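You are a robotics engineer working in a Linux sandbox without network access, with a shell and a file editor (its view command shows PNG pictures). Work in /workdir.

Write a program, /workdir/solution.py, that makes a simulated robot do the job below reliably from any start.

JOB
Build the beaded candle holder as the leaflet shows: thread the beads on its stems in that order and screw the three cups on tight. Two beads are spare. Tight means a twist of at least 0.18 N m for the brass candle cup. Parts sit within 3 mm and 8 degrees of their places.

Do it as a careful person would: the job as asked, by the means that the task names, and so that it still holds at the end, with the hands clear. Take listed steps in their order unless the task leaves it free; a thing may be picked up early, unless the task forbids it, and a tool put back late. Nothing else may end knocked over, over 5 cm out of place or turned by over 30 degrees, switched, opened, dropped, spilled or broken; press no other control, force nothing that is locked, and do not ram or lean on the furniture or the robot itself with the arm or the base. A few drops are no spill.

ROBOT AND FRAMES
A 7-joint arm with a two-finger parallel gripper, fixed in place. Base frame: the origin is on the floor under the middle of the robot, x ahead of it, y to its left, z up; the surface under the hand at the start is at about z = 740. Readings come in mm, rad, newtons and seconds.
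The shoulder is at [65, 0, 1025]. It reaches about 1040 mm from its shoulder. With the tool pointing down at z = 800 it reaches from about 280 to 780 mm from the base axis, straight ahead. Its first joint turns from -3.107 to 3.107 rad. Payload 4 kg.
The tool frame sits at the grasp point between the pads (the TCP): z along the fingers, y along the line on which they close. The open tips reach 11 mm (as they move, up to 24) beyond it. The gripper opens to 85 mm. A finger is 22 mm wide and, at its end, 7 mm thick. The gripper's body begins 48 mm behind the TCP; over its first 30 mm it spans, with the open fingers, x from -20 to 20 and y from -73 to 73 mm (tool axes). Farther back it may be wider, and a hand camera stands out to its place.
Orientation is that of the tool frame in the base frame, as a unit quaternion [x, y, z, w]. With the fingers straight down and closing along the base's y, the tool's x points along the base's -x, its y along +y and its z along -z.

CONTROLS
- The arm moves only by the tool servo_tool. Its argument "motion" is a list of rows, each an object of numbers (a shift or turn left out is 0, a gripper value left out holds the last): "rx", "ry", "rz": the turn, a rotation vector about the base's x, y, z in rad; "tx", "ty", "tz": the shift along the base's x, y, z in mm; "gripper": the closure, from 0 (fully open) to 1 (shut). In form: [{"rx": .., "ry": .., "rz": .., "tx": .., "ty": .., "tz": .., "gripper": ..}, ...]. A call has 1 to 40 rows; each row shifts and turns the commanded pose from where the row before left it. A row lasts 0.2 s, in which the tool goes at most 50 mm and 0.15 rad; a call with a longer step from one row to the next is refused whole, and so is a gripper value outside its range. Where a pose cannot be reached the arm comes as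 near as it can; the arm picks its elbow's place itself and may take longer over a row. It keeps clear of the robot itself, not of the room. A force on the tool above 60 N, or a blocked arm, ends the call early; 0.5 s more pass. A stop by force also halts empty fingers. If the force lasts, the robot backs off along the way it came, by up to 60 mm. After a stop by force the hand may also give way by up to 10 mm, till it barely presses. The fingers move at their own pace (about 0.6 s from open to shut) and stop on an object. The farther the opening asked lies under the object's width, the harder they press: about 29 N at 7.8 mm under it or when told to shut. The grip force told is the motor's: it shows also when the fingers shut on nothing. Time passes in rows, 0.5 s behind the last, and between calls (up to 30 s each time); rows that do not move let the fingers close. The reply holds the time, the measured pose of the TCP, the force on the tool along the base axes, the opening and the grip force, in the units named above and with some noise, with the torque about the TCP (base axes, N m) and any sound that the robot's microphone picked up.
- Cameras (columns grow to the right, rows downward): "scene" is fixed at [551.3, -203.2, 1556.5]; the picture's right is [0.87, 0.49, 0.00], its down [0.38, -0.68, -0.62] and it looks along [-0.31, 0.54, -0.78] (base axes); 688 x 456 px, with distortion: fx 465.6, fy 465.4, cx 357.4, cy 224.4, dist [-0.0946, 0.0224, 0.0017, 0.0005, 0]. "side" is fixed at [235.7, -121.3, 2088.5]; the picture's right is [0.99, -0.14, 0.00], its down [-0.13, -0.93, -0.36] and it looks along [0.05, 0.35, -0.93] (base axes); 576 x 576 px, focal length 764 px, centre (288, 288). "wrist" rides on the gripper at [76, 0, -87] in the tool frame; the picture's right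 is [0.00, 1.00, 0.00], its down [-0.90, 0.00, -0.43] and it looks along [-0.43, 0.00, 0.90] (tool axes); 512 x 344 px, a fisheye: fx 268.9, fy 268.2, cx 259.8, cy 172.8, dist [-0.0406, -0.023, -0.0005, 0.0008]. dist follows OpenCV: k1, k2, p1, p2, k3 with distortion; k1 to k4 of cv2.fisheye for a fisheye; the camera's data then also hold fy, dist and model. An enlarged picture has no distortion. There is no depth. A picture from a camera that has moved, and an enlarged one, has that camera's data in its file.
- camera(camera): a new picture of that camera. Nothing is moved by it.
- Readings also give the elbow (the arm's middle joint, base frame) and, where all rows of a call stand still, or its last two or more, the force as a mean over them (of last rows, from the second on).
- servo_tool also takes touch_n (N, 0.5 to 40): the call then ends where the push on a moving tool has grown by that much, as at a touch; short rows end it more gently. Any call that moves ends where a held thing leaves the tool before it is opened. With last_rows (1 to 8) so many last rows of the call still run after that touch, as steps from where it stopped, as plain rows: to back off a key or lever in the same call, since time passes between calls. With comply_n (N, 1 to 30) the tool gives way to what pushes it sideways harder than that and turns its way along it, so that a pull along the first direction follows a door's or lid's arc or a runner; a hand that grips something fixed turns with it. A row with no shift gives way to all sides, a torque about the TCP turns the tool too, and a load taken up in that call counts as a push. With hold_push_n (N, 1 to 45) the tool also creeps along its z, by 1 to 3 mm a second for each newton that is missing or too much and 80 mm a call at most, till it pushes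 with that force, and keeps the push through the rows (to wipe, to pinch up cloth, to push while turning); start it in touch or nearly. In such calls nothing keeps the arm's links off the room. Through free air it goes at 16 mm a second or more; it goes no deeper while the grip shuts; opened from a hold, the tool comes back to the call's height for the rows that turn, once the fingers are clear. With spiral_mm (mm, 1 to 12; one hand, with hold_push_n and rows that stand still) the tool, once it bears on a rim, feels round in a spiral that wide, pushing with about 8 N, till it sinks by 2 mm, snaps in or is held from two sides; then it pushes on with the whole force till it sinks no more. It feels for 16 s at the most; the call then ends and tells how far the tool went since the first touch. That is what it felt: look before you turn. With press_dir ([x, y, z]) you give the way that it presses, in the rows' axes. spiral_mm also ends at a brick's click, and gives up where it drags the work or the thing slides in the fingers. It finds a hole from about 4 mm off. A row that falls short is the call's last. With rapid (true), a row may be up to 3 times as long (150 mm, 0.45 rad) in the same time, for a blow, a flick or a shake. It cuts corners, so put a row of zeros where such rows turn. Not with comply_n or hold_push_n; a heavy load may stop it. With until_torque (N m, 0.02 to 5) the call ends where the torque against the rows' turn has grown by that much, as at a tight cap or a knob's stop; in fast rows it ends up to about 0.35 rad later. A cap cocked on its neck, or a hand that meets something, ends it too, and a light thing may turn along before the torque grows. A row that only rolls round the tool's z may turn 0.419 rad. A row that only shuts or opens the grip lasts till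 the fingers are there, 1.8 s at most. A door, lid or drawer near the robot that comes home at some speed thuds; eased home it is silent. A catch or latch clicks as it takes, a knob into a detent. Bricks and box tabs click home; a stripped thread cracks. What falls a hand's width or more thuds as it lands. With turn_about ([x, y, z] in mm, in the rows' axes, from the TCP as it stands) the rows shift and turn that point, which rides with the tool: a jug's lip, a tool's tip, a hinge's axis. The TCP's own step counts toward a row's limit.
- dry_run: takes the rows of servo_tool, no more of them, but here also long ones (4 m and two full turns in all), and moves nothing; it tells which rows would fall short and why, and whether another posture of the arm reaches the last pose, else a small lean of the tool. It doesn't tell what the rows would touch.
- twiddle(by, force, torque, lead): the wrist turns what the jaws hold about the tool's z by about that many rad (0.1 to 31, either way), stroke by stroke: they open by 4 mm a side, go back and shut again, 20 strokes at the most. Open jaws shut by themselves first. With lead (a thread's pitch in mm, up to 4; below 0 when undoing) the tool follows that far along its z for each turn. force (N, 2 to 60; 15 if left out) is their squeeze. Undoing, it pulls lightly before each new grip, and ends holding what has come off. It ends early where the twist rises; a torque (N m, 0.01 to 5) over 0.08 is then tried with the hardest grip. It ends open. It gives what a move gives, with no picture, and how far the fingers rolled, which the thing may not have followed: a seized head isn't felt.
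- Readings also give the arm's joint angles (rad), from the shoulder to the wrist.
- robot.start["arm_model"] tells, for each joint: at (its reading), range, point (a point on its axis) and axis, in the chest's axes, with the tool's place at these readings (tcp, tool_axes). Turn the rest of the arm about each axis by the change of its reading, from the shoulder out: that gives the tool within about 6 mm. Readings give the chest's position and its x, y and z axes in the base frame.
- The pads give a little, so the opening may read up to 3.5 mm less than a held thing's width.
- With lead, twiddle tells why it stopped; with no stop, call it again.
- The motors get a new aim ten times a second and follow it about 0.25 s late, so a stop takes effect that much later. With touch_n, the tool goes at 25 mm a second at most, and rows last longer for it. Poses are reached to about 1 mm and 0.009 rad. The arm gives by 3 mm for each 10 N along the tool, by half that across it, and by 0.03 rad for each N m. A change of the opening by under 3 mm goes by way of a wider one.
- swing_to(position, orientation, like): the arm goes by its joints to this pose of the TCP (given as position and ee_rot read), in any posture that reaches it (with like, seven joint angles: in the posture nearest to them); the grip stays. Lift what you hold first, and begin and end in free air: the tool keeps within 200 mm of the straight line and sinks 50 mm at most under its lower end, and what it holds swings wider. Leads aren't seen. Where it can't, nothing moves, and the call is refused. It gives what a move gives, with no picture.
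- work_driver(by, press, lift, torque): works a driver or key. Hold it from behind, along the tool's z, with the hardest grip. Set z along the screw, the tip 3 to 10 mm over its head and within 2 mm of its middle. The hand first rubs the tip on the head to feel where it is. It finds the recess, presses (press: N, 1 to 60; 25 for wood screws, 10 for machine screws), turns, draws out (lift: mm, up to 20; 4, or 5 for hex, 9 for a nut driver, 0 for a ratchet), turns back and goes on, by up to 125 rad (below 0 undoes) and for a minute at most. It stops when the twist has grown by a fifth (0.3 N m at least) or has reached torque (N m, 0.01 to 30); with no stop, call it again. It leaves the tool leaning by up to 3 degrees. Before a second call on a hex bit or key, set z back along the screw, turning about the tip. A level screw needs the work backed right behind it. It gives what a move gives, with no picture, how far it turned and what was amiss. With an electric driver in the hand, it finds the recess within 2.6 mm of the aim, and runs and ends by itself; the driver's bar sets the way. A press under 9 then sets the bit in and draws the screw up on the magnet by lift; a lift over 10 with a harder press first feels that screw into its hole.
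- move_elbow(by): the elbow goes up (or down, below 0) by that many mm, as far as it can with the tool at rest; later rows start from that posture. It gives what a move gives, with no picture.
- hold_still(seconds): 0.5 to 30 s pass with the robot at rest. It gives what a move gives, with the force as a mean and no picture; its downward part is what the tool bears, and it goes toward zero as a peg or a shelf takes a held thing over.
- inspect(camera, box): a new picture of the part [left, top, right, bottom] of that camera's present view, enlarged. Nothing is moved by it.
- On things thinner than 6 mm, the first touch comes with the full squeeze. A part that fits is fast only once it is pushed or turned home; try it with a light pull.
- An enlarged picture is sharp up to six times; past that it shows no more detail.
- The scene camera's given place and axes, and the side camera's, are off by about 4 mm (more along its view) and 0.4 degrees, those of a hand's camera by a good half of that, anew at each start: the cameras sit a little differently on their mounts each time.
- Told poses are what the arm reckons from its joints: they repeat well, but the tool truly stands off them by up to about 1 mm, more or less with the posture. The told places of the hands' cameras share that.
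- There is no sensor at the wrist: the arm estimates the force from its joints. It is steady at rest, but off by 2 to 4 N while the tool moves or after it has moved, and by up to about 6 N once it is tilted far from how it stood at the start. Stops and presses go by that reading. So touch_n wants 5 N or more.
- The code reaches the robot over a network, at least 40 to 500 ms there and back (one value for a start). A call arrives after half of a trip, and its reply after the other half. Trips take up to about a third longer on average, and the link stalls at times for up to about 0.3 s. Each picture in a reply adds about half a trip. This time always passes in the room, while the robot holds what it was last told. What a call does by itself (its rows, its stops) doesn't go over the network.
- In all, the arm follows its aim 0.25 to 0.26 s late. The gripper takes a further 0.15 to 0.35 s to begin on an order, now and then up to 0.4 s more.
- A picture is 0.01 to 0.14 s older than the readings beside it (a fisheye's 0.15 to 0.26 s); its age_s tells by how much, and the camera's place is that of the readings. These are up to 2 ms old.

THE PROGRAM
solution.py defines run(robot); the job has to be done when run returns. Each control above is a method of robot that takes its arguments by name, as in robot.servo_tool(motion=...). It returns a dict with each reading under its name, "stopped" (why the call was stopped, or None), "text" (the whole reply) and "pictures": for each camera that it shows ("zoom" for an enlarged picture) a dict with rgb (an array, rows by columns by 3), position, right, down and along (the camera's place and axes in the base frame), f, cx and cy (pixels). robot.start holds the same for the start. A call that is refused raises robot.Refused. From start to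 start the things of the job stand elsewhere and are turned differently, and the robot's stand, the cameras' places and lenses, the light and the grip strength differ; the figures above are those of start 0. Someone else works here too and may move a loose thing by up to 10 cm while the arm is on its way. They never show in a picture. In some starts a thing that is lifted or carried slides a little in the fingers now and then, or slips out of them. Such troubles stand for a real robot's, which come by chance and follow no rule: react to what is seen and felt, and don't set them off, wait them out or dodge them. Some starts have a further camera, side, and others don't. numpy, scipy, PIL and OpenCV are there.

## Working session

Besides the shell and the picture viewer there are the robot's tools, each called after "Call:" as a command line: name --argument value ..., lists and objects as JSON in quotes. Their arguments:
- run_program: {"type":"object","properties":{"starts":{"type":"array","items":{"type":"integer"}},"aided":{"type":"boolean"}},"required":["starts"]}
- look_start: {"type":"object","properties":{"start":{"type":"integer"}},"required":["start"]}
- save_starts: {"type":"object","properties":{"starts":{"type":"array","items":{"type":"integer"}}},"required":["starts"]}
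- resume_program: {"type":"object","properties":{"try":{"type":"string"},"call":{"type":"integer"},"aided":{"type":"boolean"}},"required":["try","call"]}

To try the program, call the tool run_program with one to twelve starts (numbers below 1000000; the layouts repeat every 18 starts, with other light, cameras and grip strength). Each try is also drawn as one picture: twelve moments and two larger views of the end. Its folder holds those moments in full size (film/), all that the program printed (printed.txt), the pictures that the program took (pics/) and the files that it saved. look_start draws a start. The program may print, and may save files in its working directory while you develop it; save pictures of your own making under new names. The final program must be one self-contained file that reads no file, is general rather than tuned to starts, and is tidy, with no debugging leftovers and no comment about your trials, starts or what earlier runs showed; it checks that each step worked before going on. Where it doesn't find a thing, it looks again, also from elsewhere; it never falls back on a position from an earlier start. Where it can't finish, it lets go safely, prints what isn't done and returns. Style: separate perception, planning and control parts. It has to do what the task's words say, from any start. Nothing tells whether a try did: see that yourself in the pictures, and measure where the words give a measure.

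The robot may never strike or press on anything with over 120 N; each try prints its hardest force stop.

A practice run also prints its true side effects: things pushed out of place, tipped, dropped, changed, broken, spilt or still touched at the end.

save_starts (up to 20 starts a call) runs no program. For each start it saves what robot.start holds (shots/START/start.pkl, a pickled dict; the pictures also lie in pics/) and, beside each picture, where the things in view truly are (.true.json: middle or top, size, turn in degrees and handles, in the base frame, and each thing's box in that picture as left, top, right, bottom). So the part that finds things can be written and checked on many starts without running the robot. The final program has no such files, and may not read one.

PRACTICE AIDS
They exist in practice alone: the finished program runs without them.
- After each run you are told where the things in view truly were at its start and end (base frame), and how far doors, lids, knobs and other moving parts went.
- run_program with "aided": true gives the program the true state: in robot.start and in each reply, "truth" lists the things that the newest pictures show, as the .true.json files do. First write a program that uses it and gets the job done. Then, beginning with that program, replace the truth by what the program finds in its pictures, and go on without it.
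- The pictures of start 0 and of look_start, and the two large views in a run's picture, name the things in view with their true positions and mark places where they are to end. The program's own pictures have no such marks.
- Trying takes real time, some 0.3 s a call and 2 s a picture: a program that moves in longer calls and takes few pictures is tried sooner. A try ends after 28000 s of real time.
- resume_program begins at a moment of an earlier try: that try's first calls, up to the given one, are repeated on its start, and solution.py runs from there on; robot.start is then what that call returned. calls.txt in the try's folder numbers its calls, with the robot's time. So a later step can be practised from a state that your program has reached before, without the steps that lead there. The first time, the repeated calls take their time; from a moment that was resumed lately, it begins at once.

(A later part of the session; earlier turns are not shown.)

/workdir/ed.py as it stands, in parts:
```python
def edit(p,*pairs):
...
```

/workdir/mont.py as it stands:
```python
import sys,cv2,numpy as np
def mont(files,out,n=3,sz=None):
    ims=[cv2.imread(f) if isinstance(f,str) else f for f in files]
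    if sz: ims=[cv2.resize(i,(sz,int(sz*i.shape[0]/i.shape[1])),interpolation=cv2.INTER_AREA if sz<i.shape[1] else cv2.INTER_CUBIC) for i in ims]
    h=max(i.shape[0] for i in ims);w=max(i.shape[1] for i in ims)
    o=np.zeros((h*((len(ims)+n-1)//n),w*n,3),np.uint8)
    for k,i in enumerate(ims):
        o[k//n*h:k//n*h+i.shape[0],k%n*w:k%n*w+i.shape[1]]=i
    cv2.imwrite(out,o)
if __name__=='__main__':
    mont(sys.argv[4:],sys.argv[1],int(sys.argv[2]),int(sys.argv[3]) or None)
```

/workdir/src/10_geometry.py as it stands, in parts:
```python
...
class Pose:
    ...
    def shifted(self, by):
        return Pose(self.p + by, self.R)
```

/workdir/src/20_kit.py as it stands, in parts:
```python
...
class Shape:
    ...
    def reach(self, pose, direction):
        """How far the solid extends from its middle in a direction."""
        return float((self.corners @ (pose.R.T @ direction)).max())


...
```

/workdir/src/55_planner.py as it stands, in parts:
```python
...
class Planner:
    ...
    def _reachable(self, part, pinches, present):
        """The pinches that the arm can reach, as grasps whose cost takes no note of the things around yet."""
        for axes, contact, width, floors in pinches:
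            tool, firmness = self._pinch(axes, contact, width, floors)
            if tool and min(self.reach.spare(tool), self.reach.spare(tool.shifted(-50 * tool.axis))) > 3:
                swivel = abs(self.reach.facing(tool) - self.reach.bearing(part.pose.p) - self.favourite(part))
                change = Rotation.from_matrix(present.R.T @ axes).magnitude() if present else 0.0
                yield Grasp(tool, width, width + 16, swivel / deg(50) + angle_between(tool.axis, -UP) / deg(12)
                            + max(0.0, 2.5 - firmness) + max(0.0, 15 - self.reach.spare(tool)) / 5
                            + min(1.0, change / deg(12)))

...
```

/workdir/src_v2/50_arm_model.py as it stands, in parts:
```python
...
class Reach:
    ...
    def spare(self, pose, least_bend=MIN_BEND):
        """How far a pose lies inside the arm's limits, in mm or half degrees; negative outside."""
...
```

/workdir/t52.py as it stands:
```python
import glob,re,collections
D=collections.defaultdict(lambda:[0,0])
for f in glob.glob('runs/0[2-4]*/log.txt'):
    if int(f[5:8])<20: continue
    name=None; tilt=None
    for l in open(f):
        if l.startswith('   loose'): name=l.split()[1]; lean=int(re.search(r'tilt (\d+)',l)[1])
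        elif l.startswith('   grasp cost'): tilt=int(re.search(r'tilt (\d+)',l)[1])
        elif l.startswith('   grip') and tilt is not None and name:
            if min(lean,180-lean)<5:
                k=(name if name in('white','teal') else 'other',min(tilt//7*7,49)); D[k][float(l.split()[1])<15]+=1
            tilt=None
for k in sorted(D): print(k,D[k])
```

```bash
cd /workdir && cat src/70_control*
```

```text
# ======================================================================================
# Control
# ======================================================================================

class Trouble(Exception):
    """A step did not go as planned; unless that is final, the job looks again and tries anew."""

    def __init__(self, reason, final=False):
        super().__init__(reason)
        self.final = final


class Arm:
    """Moves the tool, works the fingers and takes pictures."""
    FULL_OPENING = 85.0
    WRENCH_STEP = 0.08

    def __init__(self, robot):
        self.robot, self.reach = robot, Reach(robot.start)
        self.note(robot.start, steady=False)
        self.lens = robot.start["pictures"]["wrist"]
        self.mount = self.pose.inverse() @ View(self.lens).told
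        self.correction = Pose(np.zeros(3))
        self.unwound = False

    def call(self, control, **arguments):
        try:
            return getattr(self.robot, control)(**arguments)
        except self.robot.Refused as refusal:
            raise Trouble(f"{control} was refused: {refusal}") from refusal

    def note(self, reply, steady=True):
        """Take in a reply. Rows count from the commanded pose, so that is tracked beside the measured one."""
        self.reply = reply
        self.pose = Pose(np.array(reply["position"], float), Rotation.from_quat(reply["ee_rot"]).as_matrix())
        self.opening = float(reply["opening"])
        if steady and not reply["stopped"] and self.miss(self.command) < 2.5:
            lag = Rotation.from_matrix(self.pose.R @ self.command.R.T).as_rotvec()
            self.command = Pose(self.command.p + 0.1 * (self.pose.p - self.command.p), turn(0.1 * lag) @ self.command.R)
        else:
            self.command = self.pose
        return reply

    def miss(self, goal):
        """Distance from a goal, a degree counting as much as a millimetre."""
        angle = Rotation.from_matrix(self.pose.R @ goal.R.T).magnitude()
        return max(float(np.linalg.norm(self.pose.p - goal.p)), float(np.degrees(angle)))

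    @staticmethod
    def row(a, b):
        values = np.r_[b.p - a.p, Rotation.from_matrix(b.R @ a.R.T).as_rotvec()]
        return dict(zip(("tx", "ty", "tz", "rx", "ry", "rz"), map(float, values)))

    def steps(self, goals, pace):
        """Poses 0.2 s apart that ease in and out of each goal."""
        poses = [self.command]
        for goal in goals:
            at, length, angle = self.reach.between(poses[-1], goal)
            for count in itertools.count(1):
                ramp = np.minimum(np.minimum(np.arange(1, count + 1), np.arange(count, 0, -1)) * 0.34, 1.0)
                if ramp.sum() >= max(length / pace, angle / 0.14):
                    break
            poses += [at(s) for s in np.cumsum(ramp) / ramp.sum()]
        return poses

    def follow(self, goals, opening=None, pace=45.0, rest=0, **options):
        """Go through the goals in turn. Returns why the move was stopped, or None."""
        poses = self.steps(goals, pace)
        poses += [poses[-1]] * rest
        for first in range(0, len(poses) - 1, 40):
            stretch = [self.command] + poses[first + 1:first + 41]
            rows = [self.row(a, b) for a, b in zip(stretch, stretch[1:])]
            if opening is not None:
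                rows[0]["gripper"] = self.closure(opening)
            self.command = stretch[-1]
            stopped = self.note(self.call("servo_tool", motion=rows, **options))["stopped"]
            if stopped:
                return stopped
            if self.miss(stretch[-1]) > 5:
                return "the arm fell short"
        return None

    def go(self, *goals, **options):
        stopped = self.follow(goals, **options)
        if stopped:
            raise Trouble(stopped)

    def feel_toward(self, goal, pace, force=6.0):
        """Move gently until the goal or a touch. Returns whether the move ended early."""
        stopped = self.follow([goal], pace=pace, rest=1, touch_n=force)
        if "left the tool" in (stopped or ""):
            raise Trouble(stopped)
        return stopped is not None

    def closure(self, opening):
        return float(np.clip(1 - opening / self.FULL_OPENING, 0, 1))

    def grip(self, opening):
        self.note(self.call("servo_tool", motion=[{"gripper": self.closure(opening)}]))

    def is_twisted(self):
        """Whether the wrist has flipped over, or a joint along the arm is near its end."""
        joints = self.reply["joint angles"]
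        return joints[5] < 0 or abs(joints[4]) > 1.7 or abs(joints[2]) > 2.0 or abs(joints[6]) > 2.9

    def unwind(self, goal):
        """Swing to a pose in the plain elbow-up posture, from which all of the table is in reach."""
        bearing = self.reach.bearing(goal.p)
        like = [bearing, 0.3, 0.0, 1.4, 0.0, 1.4, float(self.reach.facing(goal) - bearing)]
        with contextlib.suppress(Trouble):
            self.note(self.call("swing_to", position=goal.p.tolist(), like=like,
                                orientation=Rotation.from_matrix(goal.R).as_quat().tolist()), steady=False)
            self.unwound = True

    def raise_elbow(self):
        """The elbow creeps sideways as the tool turns. Bring it back up, short of the top, where it would jerk."""
        sag = self.reach.elbow(self.pose)[2] - self.reply["elbow"][2]
        if sag > 25:
            print('   elbow',round(sag))
            reply = self.call("move_elbow", by=float(sag - 12))
            if np.linalg.norm(reply["position"] - self.pose.p) > 2:
                reply = self.call("hold_still", seconds=1.0)
            self.note(reply)

    def pause(self):
        self.note(self.call("hold_still", seconds=0.5), steady=False)

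    def roll(self, angle):
        """Turn the tool about the upright. Returns the twist that it then feels against screwing on."""
        count = max(3, int(abs(angle) / 0.3) + 1)
        return self.note(self.call("servo_tool", motion=[{"rz": angle / count}] * count), steady=False)["moment"][2]

    def spin(self, angle, torque):
        """Screw what stands between the fingers on by that angle, or back, and end open with the wrist centred.

        Returns how far the fingers rolled, and whether the twist rose before that.
        """
        start, lead = self.pose.p, THREAD_PITCH if angle > 0 else -THREAD_PITCH
        reply = self.note(self.call("twiddle", by=angle, force=15, torque=torque, lead=lead), steady=False)
        if flat_distance(start, self.pose.p) > 8:
            raise Trouble("the hand has strayed from the cup")
        if reply["grasp_force"] < 5:
            self.roll(-reply["joint angles"][6])
        return float(np.sign(angle) * abs(reply.get("fingers rolled", angle))), "twist" in (reply["stopped"] or "")

    def wrench(self, aim):
        """Turn on with the hardest grip until the twist reaches the aim or the pads slip. Returns the twist.

        Single readings scatter and hold the wrist's own friction, so they are averaged and set against a free turn.
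        """
        opening, twists = self.opening, []
        self.roll(1.4)
        idle = [self.roll(-self.WRENCH_STEP) for _ in range(7)][1:]
        self.grip(0.0)
        while len(twists) < 16 and (len(twists) < 8 or np.mean(twists[-6:]) - np.mean(idle) < aim):
            twists.append(self.roll(-self.WRENCH_STEP))
        print('   wrench',self.opening,self.reply['grasp_force'],end=' ')
        self.grip(opening)
        idle += [self.roll(-self.WRENCH_STEP) for _ in range(6)]
        print('idle',np.array(idle),'twists',np.array(twists))
        return float(max(np.mean(twists[-6:]), np.mean(twists[-12:])) - np.mean(idle))

    def _view(self, picture):
        return View(picture, self.correction, Hand(self.pose, self.opening))

    def look(self):
        return self._view(self.call("camera", camera="wrist")["pictures"]["wrist"])

    def look_at_room(self):
        return View(self.call("camera", camera="scene")["pictures"]["scene"])

    def look_closely(self, points, margin):
        """An enlarged picture of the points with so many mm around them."""
        points = np.atleast_2d(points)
        lens = View(self.lens)
        lens.camera = self.pose @ self.mount @ self.correction
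        uv = lens.project(points)
        pads = np.array([[margin * lens.scale(p)] for p in points])
        low, high = (uv - pads).min(0), (uv + pads).max(0)
        half = float(np.clip((high - low).max() / 2, 40, lens.size.min() / 2))
        middle = np.clip((low + high) / 2, half, lens.size - half)
        box = [int(v) for v in np.r_[middle - half, middle + half]]
        return self._view(self.call("inspect", camera="wrist", box=box)["pictures"]["zoom"])
```

```bash
cd /workdir && cat src/80_job*
```

```text
# ======================================================================================
# The job
# ======================================================================================

class Job:
    """Builds the holder part by part, and looks again after anything unexpected."""
    ATTEMPTS = 18
    CLOSE_DETAIL = 5.0
    CATCH_TURN = 2.5 * np.pi
    STUCK_GAP = 9.0
    # The hand's swivel and tilt in degrees, and how far it stands aside.
    CALIBRATION_STANCES = [(0, 0, 0), (-70, 0, 0), (-75, 28, 0), (0, 0, 80), (0, 0, -80), (70, 0, 0), (75, 28, 0),
                           (40, 10, 80), (40, 10, -80), (-40, 10, 80), (-40, 10, -80), (-100, 10, 0), (100, 10, 0)]

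    def __init__(self, robot):
        self.arm, self.bench = Arm(robot), Bench()
        self.planner = Planner(self.arm.reach, self.bench, self.arm.mount.p)
        self.held, self.calibrated = None, False
        self.turned, self.tight = [0.0] * 3, set()

    def travel(self, goal, opening=None):
        arm = self.arm
        path = self.planner.route(arm.command, goal, max(arm.opening, opening or 0), self.held)
        if path is None:
            raise Trouble("there is no free way")
        arm.go(*path, opening=opening, rest=1)
        arm.raise_elbow()

    def visit(self, poses):
        """Go to the first of the poses that can be reached. Returns whether there was one."""
        for pose in itertools.islice(poses, 3):
            with contextlib.suppress(Trouble):
                self.travel(pose)
                return True
            print('   visit failed')
        return False

    def untwist(self):
        """Go up into free air, and swing the arm back into its plain posture there."""
        arm = self.arm
        lookout = self.planner.lookout(arm.reach.bearing(arm.pose.p), 470, 380)
        self.visit([lookout])
        print('   untwist',arm.reply['joint angles'])
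        if arm.pose.p[2] > self.bench.level + 300:
            arm.unwind(lookout)

    # ---- Taking stock ----

    def holder_sightings(self):
        """Places of the holder and the leaflet's board as seen from high above, led by the room's camera."""
        arm, planner = self.arm, self.planner
        room = arm.look_at_room()
        leads = [(score, pose) for score, pose in holder_candidates(room, np.zeros(2), 900, 6) if score > 0.4]
        bearings = [arm.reach.bearing(pose.p) for _, pose in leads[:1]]
        bearings += list(arm.reach.bearing(arm.pose.p) + np.radians([0, -35, -70, 35, 70]))
        for bearing, (radius, tilt) in itertools.product(bearings, [(480, 15), (560, 5)]):
            lookout = planner.lookout(bearing, radius, 350, deg(tilt))
            if not arm.unwound:
                arm.unwind(lookout)
            if not self.visit([lookout]):
                continue
            view, ranking = arm.look(), []
            for score, pose in holder_candidates(view, planner.lookout(bearing, 600, 0).p, 420, 3):
                backing = max((other for other, lead in leads if flat_distance(lead.p, pose.p) < 25), default=0.0)
                if score + backing > 0.55:
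                    board, match = find_board([room, view], Pose(np.r_[pose.p[:2], TABLE], pose.R))
                    print('holder %.2f %.2f %.2f'%(score,backing,match),pose.p)
                    ranking.append((score + backing + 2 * match if match > 0.45 else 0.0, pose, board))
            rank, holder, board = max(ranking, key=lambda entry: entry[0], default=(0.0, None, None))
            if rank > 1.7:
                yield holder, board
            room = arm.look_at_room()

    def sight_tip(self, stem, swivel, tilt=0, aside=0):
        """Look at a stem's top from one side. Returns the view and the tip's place in it, or None."""
        arm, guess, capped = self.arm, self.bench.tips[stem], "cup" in self.bench.stacks[stem]
        axes = tool_axes(arm.reach.bearing(guess) + deg(swivel), deg(tilt))
        pose = Pose(guess + UP * (80 if capped else 55) + aside * axes[:, 1], axes)
        if not (self.planner.is_free(pose, arm.opening) and self.visit([pose])):
            return None
        view = arm.look_closely(guess, 42 if capped else 22)
        fit = fit_capped_tip(view, guess, 14, self.bench.grey) if capped else fit_tip(view, guess, 12)
        print('sight',stem,swivel,tilt,aside,fit.pose.p-guess,'%.2f'%fit.support)
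        return (view, fit.pose.p) if fit.support > 0.45 else None

    def true_up_camera(self):
        """Find how the hand camera sits on its mount, from looks at the middle stem's tip from several sides."""
        bench, sightings, found = self.bench, [], None
        for count, stance in enumerate(self.CALIBRATION_STANCES, 1):
            sightings += filter(None, [self.sight_tip(1, *stance)])
            if sightings:
                bench.set_holder(Pose(np.median([seen for _, seen in sightings], axis=0), bench.holder.R))
            found = calibrate(sightings, bench.tips[1][2], 7 if count < len(self.CALIBRATION_STANCES) else 5)
            if found or count >= 6 and not sightings:
                break
        if found:
            self.arm.correction, middle = found
            print('cal',self.arm.correction.p,np.degrees(Rotation.from_matrix(self.arm.correction.R).as_rotvec()),middle)
            bench.set_holder(Pose(middle, bench.holder.R))
            self.calibrated = True

    def locate_tip(self, stem):
        """A stem's tip as two looks from different sides agree on it, or None."""
        places = []
        for _, seen in filter(None, (self.sight_tip(stem, swivel) for swivel in (0, -50, 50, 100, -100))):
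            for other in places:
                if flat_distance(seen, other) < 2:
                    return (seen + other) / 2
            places.append(seen)
        return None

    def measure_stems(self):
        """Measure the holder where it is thought to stand. Returns whether it is there."""
        tips = {}
        for stem in (1, 0, 2):
            if (tip := self.locate_tip(stem)) is not None:
                tips[stem] = tip
        pose = holder_pose(tips)
        if pose:
            print('stems',pose.p-self.bench.holder.p,'%.2f'%np.degrees(azimuth_of(pose.R[:,0])-azimuth_of(self.bench.holder.R[:,0])),list(tips))
            self.bench.set_holder(pose)
        return pose is not None

    def find_holder(self):
        if self.calibrated and self.measure_stems():
            return
        for holder, self.bench.board in self.holder_sightings():
            self.bench.set_holder(holder)
            if not self.calibrated:
                self.true_up_camera()
            if self.calibrated and self.measure_stems():
                return
        raise Trouble("the holder is not to be seen", final=True)

    def glance(self):
        """Take a wide picture and bring the list of loose parts up to date."""
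        top = TopView(self.arm.look(), self.bench, self.held)
        update_parts(self.bench, top)
        self.bench.grey = 0.8 * self.bench.grey + 0.2 * top.grey
        self.bench.note_spots(top.bare_spots())

    def look_at(self, point, distance, swivel=0):
        turns, tilts = (swivel, 0, 60, -60), (10, 0, 22, 35, 48, -12)
        if self.visit(self.planner.views_of(point, distance, turns, tilts, self.arm.opening, self.held)):
            self.glance()

    def survey(self, sweep=0):
        """Look over the whole work area; each further sweep looks from other places."""
        distance, swivel, alongs = [(340, 0, (-390, -130, 130, 390)),
                                    (300, 40, (-480, -240, 0, 240, 480)),
                                    (260, -50, (-500, -300, -100, 100, 300, 500))][sweep % 3]
        for along, across in [(along, -150) for along in alongs] + [(along, 110) for along in alongs[::-1]]:
            self.look_at(self.bench.holder.to_world([along, across, 0]), distance, swivel)
        print('survey',sorted((p.name,round(p.votes.get(p.name,0),1)) for p in self.bench.parts))

    # ---- Picking and putting down ----

    def choose(self, name, stem):
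        """The part of that kind that is easiest to take, with its grasp."""
        for sweep in range(1, 5):
            options = []
            for part in self.bench.parts:
                if part.name == name and part.failures < 3 * sweep and (grasp := self.planner.grasp(part, stem)):
                    doubt = 6 * max(0.0, 0.6 - part.votes[name])
                    options.append((grasp.cost + doubt + 2 * part.failures, len(options), part, grasp))
            if options:
                return min(options)[2:]
            if sweep == 2:
                self.bench.parts.clear()
            if sweep < 4:
                self.survey(sweep)
        raise Trouble(f"no {name} part is in sight and within reach", final=True)

    def approach(self, part, grasp, stem):
        """Hover over a part and measure it. Returns the grasp to take."""
        arm, bench, name = self.arm, self.bench, part.name
        for _ in range(3):
            self.travel(grasp.hover, grasp.opening)
            self.glance()
            if part not in bench.parts or part.name != name:
                self.look_at(part.pose.p, 280)
                raise Trouble(f"the {name} part is no longer where it was")
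            pose = examine_loose(arm.look_closely(part.pose.p, part.kind.ball + 13), part, bench)
            if pose is None:
                raise Trouble(f"the {name} part is not clearly seen")
            part.pose, part.detail = pose, self.CLOSE_DETAIL
            grasp = self.planner.grasp(part, stem, arm.pose)
            if grasp is None:
                raise Trouble(f"the fingers find no room at the {name} part")
            if arm.miss(grasp.hover) < 22:
                break
        self.travel(grasp.hover, grasp.opening)
        return grasp

    def take(self, part, grasp):
        arm = self.arm
        print('   grasp cost %.1f tilt %.0f swivel %.0f'%(grasp.cost,np.degrees(angle_between(grasp.pose.axis,-UP)),np.degrees(arm.reach.facing(grasp.pose)-arm.reach.bearing(grasp.pose.p))))
        if arm.feel_toward(grasp.pose, 5.0):
            if arm.miss(grasp.pose) > 7:
                arm.go(grasp.hover)
                raise Trouble(f"a finger met something beside the {part.name} part")
            arm.go(arm.pose.shifted(3 * UP))
        arm.grip(0.0)
        print('   grip',arm.opening,arm.reply['grasp_force'],arm.pose.p-grasp.pose.p)
        if not max(grasp.width - grasp.give, 6) < arm.opening < grasp.width + 4:
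            arm.grip(grasp.opening)
            arm.go(grasp.hover)
            raise Trouble(f"the fingers missed the {part.name} part")
        self.bench.parts.remove(part)
        inside = end_toward(-UP, part.name, arm.pose.inverse() @ part.pose)
        width = grasp.width if abs(arm.opening - grasp.width) < 4 else arm.opening
        self.held = Part(part.name, Pose(inside.p * [1, 0, 1], inside.R), width=width)
        arm.go(arm.command.shifted(UP * 40), pace=20, rest=1)
        self.measure_held()

    def pick(self, name, stem):
        part, grasp = self.choose(name, stem)
        try:
            self.take(part, self.approach(part, grasp, stem))
        except Trouble:
            part.failures += 1
            raise

    def measure_held(self, view=None, on_stem=False):
        """Bring the held part's pose in the fingers up to date. Returns whether it was clearly seen."""
        arm, held = self.arm, self.held
        self.check_grip()
        view = view or arm.look_closely(arm.pose.to_world(held.pose.p), held.kind.ball + 7)
        fit = examine_held(view, held, self.bench, on_stem)
        inside = end_toward(-UP, held.name, arm.pose.inverse() @ fit.pose)
        print('   held',inside.p,inside.axis,'moved %.1f %.0fdeg sup %.2f hole %.2f share %.2f'%(np.linalg.norm(inside.p-self.held.pose.p),np.degrees(angle_between(inside.axis,self.held.pose.axis)),fit.support,fit.hole,fit.share))
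        seen = fit.support > 0.42 and abs(inside.p[1]) < 4
        if seen:
            held.pose = inside
        return seen

    def holds_part(self):
        """Whether the part is still between the pads. At a stem, fingers that shut further may pinch the stem."""
        arm = self.arm
        lowest = Hand(arm.pose, arm.opening).bottoms().min()
        if any(flat_distance(tip, arm.pose.p) < 30 and lowest < tip[2] + 5 for tip in self.bench.tips):
            return abs(arm.opening - self.held.width) < 4
        return arm.opening > 7

    def check_grip(self):
        if not self.holds_part():
            raise Trouble(f"the {self.held.name} part has slipped out")

    def put_down(self, stem=1):
        """Stand the held part on a bare spot of the table, so that it can be taken anew."""
        arm, bench, held = self.arm, self.bench, self.held
        for _ in range(3):
            pose = self.planner.landing(held, arm.pose, stem)
            if pose is None:
                self.survey(held.failures)
                raise Trouble("there is no room to put the part down")
            if arm.miss(pose.shifted(UP * 50)) < 15:
                break
            self.travel(pose.shifted(UP * 50))
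            self.glance()
            self.measure_held()
        self.travel(pose.shifted(UP * 50))
        arm.feel_toward(pose.shifted(UP * 6), 5.0) or arm.feel_toward(pose.shifted(UP * -3), 1.5)
        print('   put down',arm.pose.p-pose.p)
        self.check_grip()
        bench.parts.append(Part(held.name, arm.pose @ held.pose, 1.0, {held.name: 1.0}))
        self.let_go(16)
        arm.go(arm.command.shifted(-50 * arm.command.axis), pace=20)

    def let_go(self, spread):
        self.arm.grip(max(self.arm.opening, self.held.width) + spread)
        self.held = None

    # ---- Work at the stems ----

    def line_up(self, stem):
        """Hold the part beside a stem's tip and measure both. Returns the way down, or None if there is none."""
        arm, bench, held = self.arm, self.bench, self.held
        for _ in range(4):
            plan = self.planner.threading(held, stem)
            if plan is None:
                return None
            self.travel(plan.viewing(arm.mount.p))
            before, tip = held.pose, bench.tips[stem]
            view = arm.look_closely([tip - UP * 8, arm.pose.to_world(held.pose.p)], held.kind.ball + 4)
            if not self.measure_held(view):
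                raise Trouble(f"the {held.name} part is not clearly seen in the fingers")
            if angle_between(before.axis, held.pose.axis) < deg(5) and np.linalg.norm(before.p - held.pose.p) < 4:
                fit = fit_tip(view, tip, 5, [(held.kind.shape, arm.pose @ held.pose), *bench.top_part(stem)], slack=1.5)
                print('   tip',fit.pose.p-tip,'sup %.2f share %.2f'%(fit.support,fit.share),'tilt %.0f depth %.0f'%(np.degrees(angle_between(plan.axes[:,2],-UP)),plan.depth))
                if fit.support < (0.37 if flat_distance(fit.pose.p, tip) < 1.2 else 0.45):
                    raise Trouble("the stem's tip is not clearly seen")
                bench.tips[stem] = np.r_[(tip + fit.pose.p)[:2] / 2, tip[2]]
                return Threading(swing(plan.axes @ held.pose.axis, UP) @ plan.axes, held, fit.pose.p, plan.depth)
        raise Trouble(f"the {held.name} part keeps sliding in the fingers")

    def insert(self, plan):
        """Bring the held part down over the stem, and make sure that the stem is in its hole."""
        arm, held = self.arm, self.held
        entry, enough = min(plan.depth, CUP_LEAD_IN + 2), CUP_LEAD_IN - 1.5 if held.name == "cup" else plan.depth - 2
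        arm.go(plan.at(-14), plan.at(-3), pace=15, rest=1)
        for force in (7.0, 11.0, 14.0):
            touched = plan.depth_at(arm.pose) < entry - 1 and arm.feel_toward(plan.at(entry), 2.5, force)
            if not touched and plan.depth > entry:
                arm.feel_toward(plan.at(plan.depth), 5.0, force + 2)
            self.check_grip()
            if not 1.3 < plan.depth_at(arm.pose) < enough:
                break
        self.measure_held(on_stem=True)
        pose = arm.pose @ held.pose
        depth = plan.tip[2] - pose.p[2] + held.kind.shape.height / 2
        print('   inserted depth %.1f of %.1f'%(depth,plan.depth),(pose.p-plan.tip)[:2],'lean %.1f'%np.degrees(angle_between(pose.axis,UP)),arm.reply['wrist_force'])
        askew = angle_between(pose.axis, UP) > deg(16) and depth < held.kind.shape.height
        if depth < 5 or flat_distance(pose.p, plan.tip) > 4.5 or askew:
            raise Trouble(f"the stem missed the hole of the {held.name} part")

    def catch_thread(self, stem, tip):
        """Give the held cup its first turns, gently. A hand that is off the stem's axis would drag the holder along."""
        arm = self.arm
        if angle_between(arm.pose.axis, -UP) > deg(1.2) or np.hypot(*self.held.pose.p[:2]) > 1.3:
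            print('   recentre')
            arm.grip(self.held.width + 12)
            arm.follow([Pose(np.r_[tip[:2], arm.command.p[2]], swing(arm.command.axis, -UP) @ arm.command.R)], rest=1)
        self.turned[stem] = 0.0
        with contextlib.suppress(Trouble):
            for _ in range(3):
                if self.turned[stem] < self.CATCH_TURN - 2:
                    self.turned[stem] += arm.spin(self.CATCH_TURN - self.turned[stem], 0.08)[0]

    def leave_stem(self):
        """Rise straight off a stem that stands between or just under the fingers."""
        arm = self.arm
        for tip, _ in itertools.product(self.bench.tips, range(3)):
            if flat_distance(tip, arm.pose.p) < 40 and arm.pose.p[2] < tip[2] + 60:
                arm.follow([Pose(np.r_[arm.command.p[:2], tip[2] + 66], arm.command.R)], pace=20)

    def gap_under(self, stem, sides):
        """How far above its seat the last part of a stack sits, or None if it is not to be seen there."""
        arm, bench = self.arm, self.bench
        tip, ball, gaps = bench.tips[stem], KINDS[bench.stacks[stem][-1]].ball, []
        poses = [Pose(tip + UP * 66, tool_axes(arm.reach.bearing(tip) + deg(swivel), deg(tilt)))
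                 for swivel, tilt in ((0, 0), (-60, 0), (60, 0), (-110, 10), (110, 10), (25, 15))]
        for pose in sorted(filter(self.planner.is_free, poses), key=arm.miss)[:sides]:
            if self.visit([pose]):
                gap = examine_stack(arm.look_closely([bench.seat(stem).p, tip], ball + 4), stem, bench)
                gaps += [] if gap is None else [gap]
                if gaps and abs(gaps[-1]) < 6:
                    break
        return min(gaps, key=abs, default=None)

    def ease_down(self, name, stem, gap):
        """Take a part that hangs above a stack, and draw it down as far as the hand may go."""
        arm, bench, kind = self.arm, self.bench, KINDS[name]
        inside = Pose(UP * (Hand.tip(kind.width) - 10 + kind.hold), turn([np.pi, 0, 0]))
        plan = self.planner.threading(Part(name, inside, width=kind.width), stem)
        depth = bench.tips[stem][2] - bench.stack_top(stem) - gap
        if plan and depth < plan.depth and self.visit([plan.at(-45)]):
            arm.grip(kind.width + 14)
            if not arm.feel_toward(plan.at(depth), 5.0):
                arm.grip(0.0)
                arm.follow([plan.at(plan.depth)], pace=2.5, rest=1, touch_n=8.0)
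                arm.grip(kind.width + 14)
            self.leave_stem()

    def finds_stray(self, name):
        """Whether a part of that kind lies on the table that was not there before."""
        known = list(self.bench.parts)
        self.survey()
        return any(part.name == name and part.votes[name] > 0.5 and part not in known for part in self.bench.parts)

    def settle(self, name, stem, threaded):
        """Whether a part that left the fingers at a stem now rests on its stack. If so, it is noted there."""
        stack, drift = self.bench.stacks[stem], flat_distance(self.arm.pose.p, self.bench.tips[stem])
        stack.append(name)
        self.leave_stem()
        gap = None if threaded and name == "cup" and drift > 2.5 else self.gap_under(stem, 2)
        if gap is None:
            self.find_holder()
            gap = self.gap_under(stem, 4)
        if gap is not None and gap > self.STUCK_GAP:
            print('   STUCK',gap)
            self.ease_down(stack.pop(), stem, gap)
            stack.append(name)
            if (self.gap_under(stem, 5) or 0.0) > self.STUCK_GAP:
                raise Trouble(f"the {stack.pop()} part hangs high on its stem", final=True)
        print('  settled',name,stem,gap,'t',self.arm.reply['time'])
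        if gap is None and (not threaded or self.finds_stray(name)):
            stack.pop()
            return False
        return True

    def recover(self, stem):
        """Get clear after a mishap. Returns whether the held part was lost close to the stem."""
        arm = self.arm
        arm.pause()
        place, lost = arm.pose.p, self.held is not None and not self.holds_part()
        if lost:
            self.let_go(14)
        elif self.held:
            self.held.failures += 1
        self.leave_stem()
        if lost:
            self.look_at(np.r_[place[:2], self.bench.level], 330)
        return lost and flat_distance(place, self.bench.tips[stem]) < 60

    def mount(self, name, stem):
        """Get a part of that kind onto a stem."""
        for _ in range(self.ATTEMPTS):
            threaded = False
            try:
                if self.arm.is_twisted():
                    self.untwist()
                if self.held is None:
                    self.pick(name, stem)
                stalled = self.held.failures >= 3
                plan = None if stalled else self.line_up(stem)
                if plan is None:
                    self.put_down(stem)
                    if stalled:
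                        self.find_holder()
                    continue
                self.insert(plan)
                if name == "cup":
                    self.catch_thread(stem, plan.tip)
                self.let_go(14)
                threaded = True
            except Trouble as trouble:
                print('  TROUBLE',trouble)
                if trouble.final:
                    raise
                if not self.recover(stem):
                    continue
            if self.settle(name, stem, threaded):
                return
        raise Trouble(f"the {name} part does not go on its stem")

    def screw_down(self, stem, may_undo):
        """Run a cup down its thread by the dish and wrench it. Returns the twist that it is left with.

        A cup that binds long before the thread's end sits askew, and is backed off if that is allowed.
        """
        arm, grasp = self.arm, self.planner.dish_grasp(stem)
        self.travel(grasp.hover, grasp.opening)
        if arm.feel_toward(grasp.pose, 5.0):
            raise Trouble("a finger met the cup")
        for _ in range(3):
            rolled, rose = arm.spin(4 * np.pi, 0.25)
            self.turned[stem] += rolled
            if rose:
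                break
        if may_undo and self.turned[stem] < 0.7 * THREAD_TURN:
            self.turned[stem] += arm.spin(-self.turned[stem], 0.7)[0]
            arm.grip(grasp.opening)
            return 0.0
        twist = arm.wrench(TIGHT + 0.12)
        print('   twist %.2f turned %.1f'%(twist,self.turned[stem]))
        return twist

    def tighten(self, stem):
        """Screw a cup tight, and measure the holder afterwards, since the twist may have shifted it."""
        for attempt in range(5):
            with contextlib.suppress(Trouble):
                if self.screw_down(stem, may_undo=attempt < 2) > TIGHT + 0.04:
                    self.tight.add(stem)
            self.leave_stem()
            self.find_holder()
            if stem in self.tight:
                return

    # ---- The whole ----

    def build(self):
        self.find_holder()
        self.survey()
        for step, stem in itertools.product(STEPS, (0, 2, 1)):
            if step[stem]:
                print('==',step[stem],stem,'call',self.arm.robot.n)
                self.mount(step[stem], stem)
            if step[stem] == "cup":
                self.tighten(stem)

    def withdraw(self):
        """Put down what is still held, and take the hand well clear of the work."""
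        arm = self.arm
        for _ in range(4):
            self.leave_stem()
            if self.held and arm.opening > 7:
                with contextlib.suppress(Trouble):
                    self.put_down()
        bearing = arm.reach.bearing(arm.pose.p)
        self.visit(self.planner.lookout(bearing, radius, 320) for radius in (430, 480, 530))

    def left_to_do(self):
        lines = []
        for stem, side in enumerate(("left", "middle", "right")):
            missing = [step[stem] for step in STEPS if step[stem]][len(self.bench.stacks[stem]):]
            if missing:
                lines.append(f"the {side} stem lacks: {', '.join(missing)}")
            elif stem not in self.tight:
                lines.append(f"the {side} cup is not known to be tight")
        return lines


def run(robot):
    job = Job(robot)
    try:
        job.build()
    except Trouble as trouble:
        print(f"Cannot go on: {trouble}.")
    job.withdraw()
    left = job.left_to_do()
    print(f"Not done: {'; '.join(left)}." if left else "The candle holder is built and its cups are tight.")
```

```bash
cd /workdir && cat t51.py dev.py exp4.py exp.py && ls runs/048 && cat t45.py
```

```text
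from dev import *; load()
from mont import mont
C={18:('white',[263,545,771]),19:('teal',[357,374,753]),21:('white',[573,472,781]),22:('blue',[515,421,777]),20:('white',[516,198,745]),23:('white',[312,521,781]),25:('orange',[393,520,779])}
ims=[]
for s,(name,p) in C.items():
    run=f'runs/048_start{s}'; L=loadlog(run); p=np.array(p,float); seen=0; det=[]; best=[]
    for l in L[-75:]:
        if l['cam']!='wrist': continue
        v=viewof(l); b=benchof(l['state'])
        if not(v.inside(v.project(p),15) and v.unhidden(p[None])[0]): continue
        top=TopView(v,b); f=[q for q in top.parts() if flat_distance(q.pose.p,p)<22]; seen+=1
        det+=[(q.name,round(q.votes[q.name],2),round(flat_distance(q.pose.p,p))) for q in f]
        best.append((v.scale(p)*unit(v.camera.p-p)[2],l))
    print(s,name,b.holder.to_local(p),'views',seen,'detected',len(det),det[:8],'in list',[(q.name,q.pose.p) for q in b.parts if flat_distance(q.pose.p,p)<30])
    for _,l in sorted(best,key=lambda x:-x[0])[:4:3]:
        v=viewof(l); u=v.project(p); im=cv2.getRectSubPix(np.ascontiguousarray(v.rgb[...,::-1]),(120,120),tuple(map(float,u))); im=cv2.resize(im,(360,360),interpolation=cv2.INTER_CUBIC); cv2.putText(im,str(s),(4,20),0,.7,(255,0,255),2); ims.append(im)
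mont(ims,'v/a.png',4)
import glob,pickle,json,time,sys
def load(*names):
    g={'__name__':'__main__'}
    src=''.join(open(f).read() for f in sorted(glob.glob('/workdir/src/*.py')) if not names or any(n in f for n in names))
    import __main__; exec(compile(src,'sol','exec'),__main__.__dict__)
import numpy as np, cv2
np.set_printoptions(precision=2,suppress=True,linewidth=200)
def draw(view,shape,pose,im=None,col=(0,255,0),covers=()):
    import __main__ as M
    if im is None: im=np.ascontiguousarray(view.rgb[...,::-1])
    o=M.Outline(view,shape,pose,covers)
    for u in o.uv: cv2.circle(im,(int(round(u[0]*8)),int(round(u[1]*8))),8,col,-1,cv2.LINE_AA,3)
    return im
def loadlog(run):
    L=pickle.load(open(run+'/log.pkl','rb'))
    return L
def viewof(l,state=None):
    import __main__ as M
    p=dict(l['pic']); 
    if p['rgb'].ndim==1: p['rgb']=np.ascontiguousarray(cv2.imdecode(p['rgb'],1)[...,::-1])
    st=state or l['state']; r=l['reply']
    if l['cam'] in('scene','side'): return M.View(p)
    return M.View(p,M.Pose(*st['cor']),M.Hand(toolof(l),r['opening']))
def toolof(l):
    import __main__ as M
    r=l['reply']; return M.Pose(np.array(r['position']),M.Rotation.from_quat(r['ee_rot']).as_matrix())
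def benchof(st):
    import __main__ as M
    b=M.Bench(); b.level=st['level']; b.holder=M.Pose(*st['holder']); b.board=M.Pose(*st['board']); b.tips=list(st['tips']); b.stacks=tuple(list(x) for x in st['stacks'])
    b.parts=[M.Part(n,M.Pose(*p),d) for n,p,d in st['parts']]; return b
def truthof(i):
    t=json.load(open(f'/workdir/shots/{i%18}/pics/000_scene.true.json'))
    return t if isinstance(t,list) else t['things']
def jobof(run,n):
    import __main__ as M
    S=pickle.load(open(run+'/states.pkl','rb')); st=S[n]; start=S['start']
    class R: pass
    r=R(); r.start=start; j=M.Job(r); b=benchof(st); b.spots={tuple(p[:2]//30):p.astype(float) for p in st['spots']}; b.grey=st['grey']
    j.bench=b; j.planner.bench=b; j.arm.correction=M.Pose(*st['cor']); j.held=st['held'] and M.Part(st['held'][0],M.Pose(*st['held'][1]),width=M.KINDS[st['held'][0]].width)
    l=[l for l in loadlog(run) if l['n']<=n][-1]; j.arm.pose=j.arm.command=toolof(l); j.arm.opening=l['reply']['opening']
    return j,l
def run(robot):
    j,robot=devjob(robot)
    rng=np.random.default_rng(int(abs(robot.start['pictures']['scene']['position'][0])*100)%9973 if 'scene' in robot.start['pictures'] else 1)
    when=set(rng.choice(np.arange(3,16),4,replace=False).tolist()+[int(rng.integers(16,19))]); realins=j.insert
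    def insert(plan):
        k=sum(map(len,j.bench.stacks))
        if k not in when: return realins(plan)
        when.remove(k); a=j.arm
        j.visit([a.command.shifted(np.array([rng.uniform(-25,25),rng.uniform(-25,25),rng.uniform(15,30)]))])
        print('== DROP',j.held.name,j.bench.holder.to_local(a.pose.p),'t',a.reply['time'],'call',robot.n)
        a.grip(60); a.grip(0); raise Trouble('dropped')
    j.insert=insert
    try:
        try:
            if STATE:
                done=[0,0,0]
                for step,stem in itertools.product(STEPS,(0,2,1)):
                    if not step[stem]: continue
                    done[stem]+=1
                    if done[stem]>len(j.bench.stacks[stem]):
                        print('==',step[stem],stem,'call',robot.n); j.mount(step[stem],stem)
                    if step[stem]=='cup' and stem not in j.tight: j.tighten(stem)
            else: j.build()
        except Trouble as t: print('CANNOT GO ON',t)
        j.withdraw(); print('LEFT',j.left_to_do(),'parts',[(p.name,p.pose.p) for p in j.bench.parts])
        if j.bench.holder is not None:
            robot.tag='end'; v=j.arm.look_at_room(); uv=v.project(j.bench.holder.p+UP*90).astype(int)
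            robot.inspect(camera='scene',box=[int(x) for x in np.clip([uv[0]-90,uv[1]-75,uv[0]+90,uv[1]+75],0,[688,456,688,456])])
    except Exception: traceback.print_exc(file=sys.stdout)
    robot.save()
def run(robot):
    j,robot=devjob(robot)
    try:
        try:
            if STATE:
                done=[0,0,0]
                for step,stem in itertools.product(STEPS,(0,2,1)):
                    if not step[stem]: continue
                    done[stem]+=1
                    if done[stem]>len(j.bench.stacks[stem]):
                        print('==',step[stem],stem,'call',robot.n); j.mount(step[stem],stem)
                    if step[stem]=='cup' and stem not in j.tight: j.tighten(stem)
            else: j.build()
        except Trouble as t: print('CANNOT GO ON',t)
        j.withdraw(); print('LEFT',j.left_to_do(),'parts',[(p.name,p.pose.p) for p in j.bench.parts])
        if j.bench.holder is not None:
            robot.tag='end'; v=j.arm.look_at_room(); uv=v.project(j.bench.holder.p+UP*90).astype(int)
            robot.inspect(camera='scene',box=[int(x) for x in np.clip([uv[0]-90,uv[1]-75,uv[0]+90,uv[1]+75],0,[688,456,688,456])])
    except Exception: traceback.print_exc(file=sys.stdout)
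    robot.save()ls: cannot access 'runs/048': No such file or directory
```

```bash
cd /workdir && ls runs | tail -12; cat t45.py; time python3 t51.py
```

```text
047_start22
047_start23
047_start24
047_start25
048_start18
048_start19
048_start20
048_start21
048_start22
048_start23
048_start24
048_start25
# coverage of grasps for parts dropped on or beside the foot
from dev import *; load()
import multiprocessing as mp, collections
runs=sorted(glob.glob('runs/045_*'))
J=[jobof(r,60)[0] for r in runs]
order=[(s[k],k) for s in STEPS for k in (0,2,1) if s[k]]
def make(seed):
    rng=np.random.default_rng(seed); j=J[seed%len(J)]; b=j.bench
    n=rng.integers(16,19) if seed%2 else rng.integers(0,16)
    b.stacks=([],[],[])
    for name,k in order[:n]: b.stacks[k].append(name)
    name,stem=order[n]; sh=KINDS[name].shape
    lean=rng.choice([0,0,52,112]) if name=='cup' else 0 if name=='white' and rng.random()<.8 else rng.choice([0,90])
    R=turn(heading(rng.uniform(0,6.3))*deg(lean)); onfoot=rng.random()<.5
    for _ in range(999):
        xy=rng.uniform([-170,-85],[170,85]); p=b.holder.to_world(np.r_[xy,0]); pose=Pose(p+UP*(sh.reach(Pose(p,R),-UP)+26*onfoot),R)
        C=b.holder.to_local(pose.to_world(sh.corners))
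        if onfoot:
            if not b.on_foot(p,-3): continue
            if any((np.hypot(C[:,0]-x,C[:,1])<(15 if b.stacks[i] else 12)).any() or np.hypot(xy[0]-x,xy[1])<15 for i,x in enumerate((-85,0,85))): continue
        else:
            d=np.maximum(np.abs(C[:,0])-128,np.abs(C[:,1])-38.5)[C[:,2]<26].min()
            if not 0<d<(3 if seed%4<2 else 20): continue
        break
    part=Part(name,pose); b.parts=[part]; return j,part,stem,lean,onfoot
def routes(j,part,g):
    P=j.planner; look=P.lookout(P.reach.bearing(part.pose.p),480,300)
    a=P.route(look,g.hover,g.opening) is not None
    held=Part(part.name,end_toward(-UP,part.name,g.pose.inverse()@part.pose)); j.bench.parts=[]
    return a and P.route(g.pose.shifted(UP*40),look,g.width,held) is not None
def one(seed):
    j,part,stem,lean,onfoot=make(seed); t=time.time(); g=j.planner.grasp(part,stem)
    return ('cup' if part.name=='cup' else 'bead',int(lean),bool(onfoot)),g is not None and routes(j,part,g),(seed if g is None else -seed),j.bench.holder.to_local(part.pose.p),time.time()-t
if __name__=='__main__':
    with mp.Pool(2) as p: R=p.map(one,range(int(sys.argv[1])))
    D=collections.defaultdict(list)
    for r in R: D[r[0]].append(r)
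    for k in sorted(D): print(k,sum(r[1] for r in D[k]),'/',len(D[k]),[(r[2],*r[3][:2].astype(int).tolist()) for r in D[k] if not r[1]][:9])
    print('time',np.mean([r[4] for r in R]),max(r[4] for r in R))
18 white [-50.16   1.08  31.  ] views 11 detected 6 [('white', 0.2, 5), ('white', 0.69, 1), ('white', 0.68, 1), ('white', np.float64(0.47), 2), ('white', np.float64(0.42), 4), ('white', np.float64(0.39), 4)] in list [('white', array([266.33, 542.16, 771.  ]))]
19 teal [ 37.44 -53.56  13.  ] views 9 detected 6 [('teal', 0.35, 3), ('teal', 0.62, 4), ('teal', 0.61, 3), ('teal', np.float64(0.41), 7), ('teal', np.float64(0.54), 3), ('teal', np.float64(0.15), 5)] in list [('teal', array([358.16, 376.83, 749.5 ]))]
21 white [-122.11    3.25   41.  ] views 7 detected 0 [] in list []
22 blue [116.3   -8.21  37.  ] views 12 detected 6 [('blue', np.float64(0.48), 16), ('blue', np.float64(0.62), 1), ('blue', 0.67, 1), ('blue', 0.65, 0), ('blue', 0.7, 2), ('blue', np.float64(0.6), 3)] in list [('blue', array([514.65, 422.35, 777.5 ]))]
20 white [  1.22 -53.65   5.  ] views 18 detected 8 [('white', 0.67, 3), ('white', 0.67, 2), ('white', 0.68, 2), ('white', 0.67, 2), ('white', 0.68, 2), ('white', 0.67, 3), ('white', 0.66, 3), ('white', 0.67, 1)] in list [('white', array([516.29, 196.96, 746.5 ]))]
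23 white [-99.03  17.97  41.  ] views 17 detected 0 [] in list []
25 orange [ 10.07 -24.53  39.  ] views 16 detected 0 [] in list []
real	0m31.768s
user	0m31.396s
sys	0m0.510s
```

View /workdir/v/a.png

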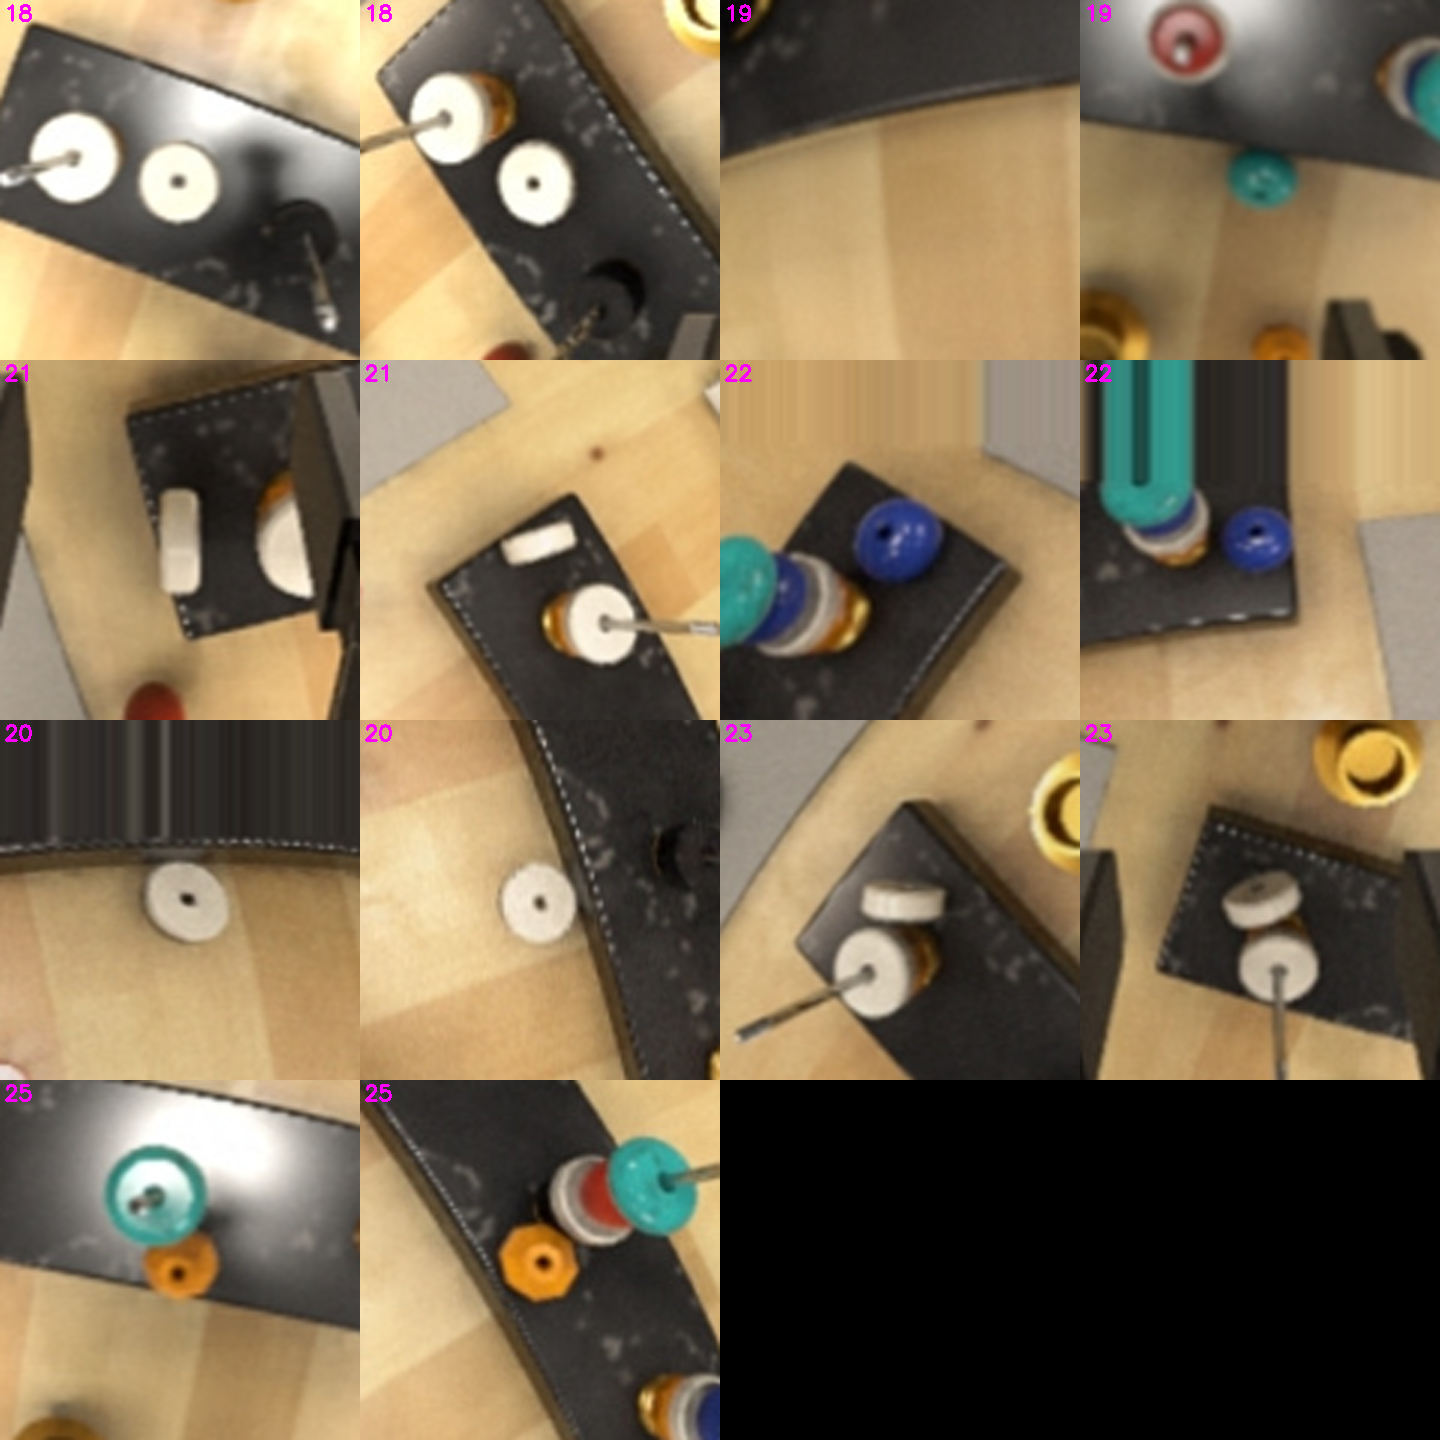

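```bash
cd /workdir && cp -r src src_v3 && python3 - <<'E'
from ed import edit
edit('src/55_planner.py',("""            if tool and min(self.reach.spare(tool), self.reach.spare(tool.shifted(-50 * tool.axis))) > 3:""","""            if firmness > 1 and min(self.reach.spare(tool), self.reach.spare(tool.shifted(-50 * tool.axis))) > 3:"""))
E
sed -e "s/return ('cup' if part.name=='cup' else 'bead',int(lean)/return (part.name,int(lean)/" -e "s/n=rng.integers(16,19) if seed%2 else/n=rng.integers(16,19) if seed%5==0 else/" t45.py > t52.py; time python3 t52.py 400
```

```text
('black', 0, False) 6 / 6 []
('black', 0, True) 1 / 2 [(389, 52, -15)]
('black', 90, False) 5 / 6 [(344, -98, 51)]
('black', 90, True) 4 / 4 []
('blue', 0, False) 16 / 17 [(303, -76, 53)]
('blue', 0, True) 4 / 10 [(136, -30, 6), (-139, -57, 29), (156, 45, -5), (161, 41, 16), (332, 49, -13), (371, -32, -18)]
('blue', 90, False) 16 / 20 [(52, -82, 53), (163, -141, 1), (183, -142, 46), (307, -136, 56)]
('blue', 90, True) 9 / 20 [(1, -30, 8), (39, -39, 18), (51, -49, 10), (66, 42, -4), (72, -51, 31), (93, -22, 27), (137, 42, -5), (141, 34, -19), (198, -65, 24)]
('cup', 0, False) 14 / 14 []
('cup', 0, True) 11 / 17 [(20, 40, 8), (-25, -123, 29), (70, 47, 15), (235, -48, 20), (245, 41, 9), (385, 44, 1)]
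('cup', 52, False) 10 / 12 [(140, 0, 61), (180, 69, 61)]
('cup', 52, True) 5 / 12 [(15, 41, 20), (80, 28, 26), (105, -40, -25), (160, 48, 22), (175, -50, 11), (200, -44, -24), (240, -37, 9)]
('cup', 112, False) 14 / 17 [(5, -77, 64), (-220, -105, 63), (340, 27, 62)]
('cup', 112, True) 4 / 8 [(120, -47, 3), (275, -30, 20), (-315, -124, 25), (320, 48, -25)]
('orange', 0, False) 14 / 15 [(33, 92, 51)]
('orange', 0, True) 9 / 14 [(18, 21, 24), (-214, 58, 9), (269, -48, -7), (319, -50, 28), (331, 25, 4)]
('orange', 90, False) 14 / 18 [(13, -20, 54), (69, -70, 54), (124, 59, 51), (312, -60, 52)]
('orange', 90, True) 13 / 18 [(146, -49, 21), (159, 58, 5), (287, -90, 29), (293, -35, 25), (398, 19, 24)]
('red', 0, False) 12 / 13 [(167, -117, 50)]
('red', 0, True) 13 / 18 [(22, 52, -6), (26, 16, 22), (73, -34, -17), (374, -37, 28), (377, 76, 28)]
('red', 90, False) 11 / 13 [(96, -90, 53), (224, -132, 49)]
('red', 90, True) 9 / 19 [(16, -51, 20), (64, 18, 32), (122, 46, 22), (133, -52, 15), (192, -37, 7), (229, -36, 33), (248, -64, 22), (299, -48, 21), (304, 59, -7)]
('teal', 0, False) 10 / 14 [(83, -85, 65), (177, 13, 54), (347, -105, 69), (393, -127, 54)]
('teal', 0, True) 7 / 13 [(8, -37, -10), (44, -55, 30), (242, -63, -22), (253, 31, 5), (279, 57, 20), (361, -41, 7)]
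('teal', 90, False) 14 / 18 [(193, -142, 12), (217, 114, 54), (308, 92, 53), (373, -138, 33)]
('teal', 90, True) 8 / 15 [(41, -51, 1), (104, -29, 24), (181, -55, 12), (351, -25, 29), (358, 55, -16), (372, -39, 0), (379, -9, 35)]
('white', 0, False) 28 / 31 [(301, 87, -54), (-387, -39, 65), (394, -66, -54)]
('white', 0, True) 8 / 12 [(112, -32, -16), (203, 40, -10), (223, -35, 25), (254, 50, -21)]
('white', 90, False) 1 / 1 []
('white', 90, True) 2 / 3 [(98, 56, 11)]
time 0.8451672500371933 2.390857696533203
real	2m59.116s
user	5m37.164s
sys	0m0.124s
```

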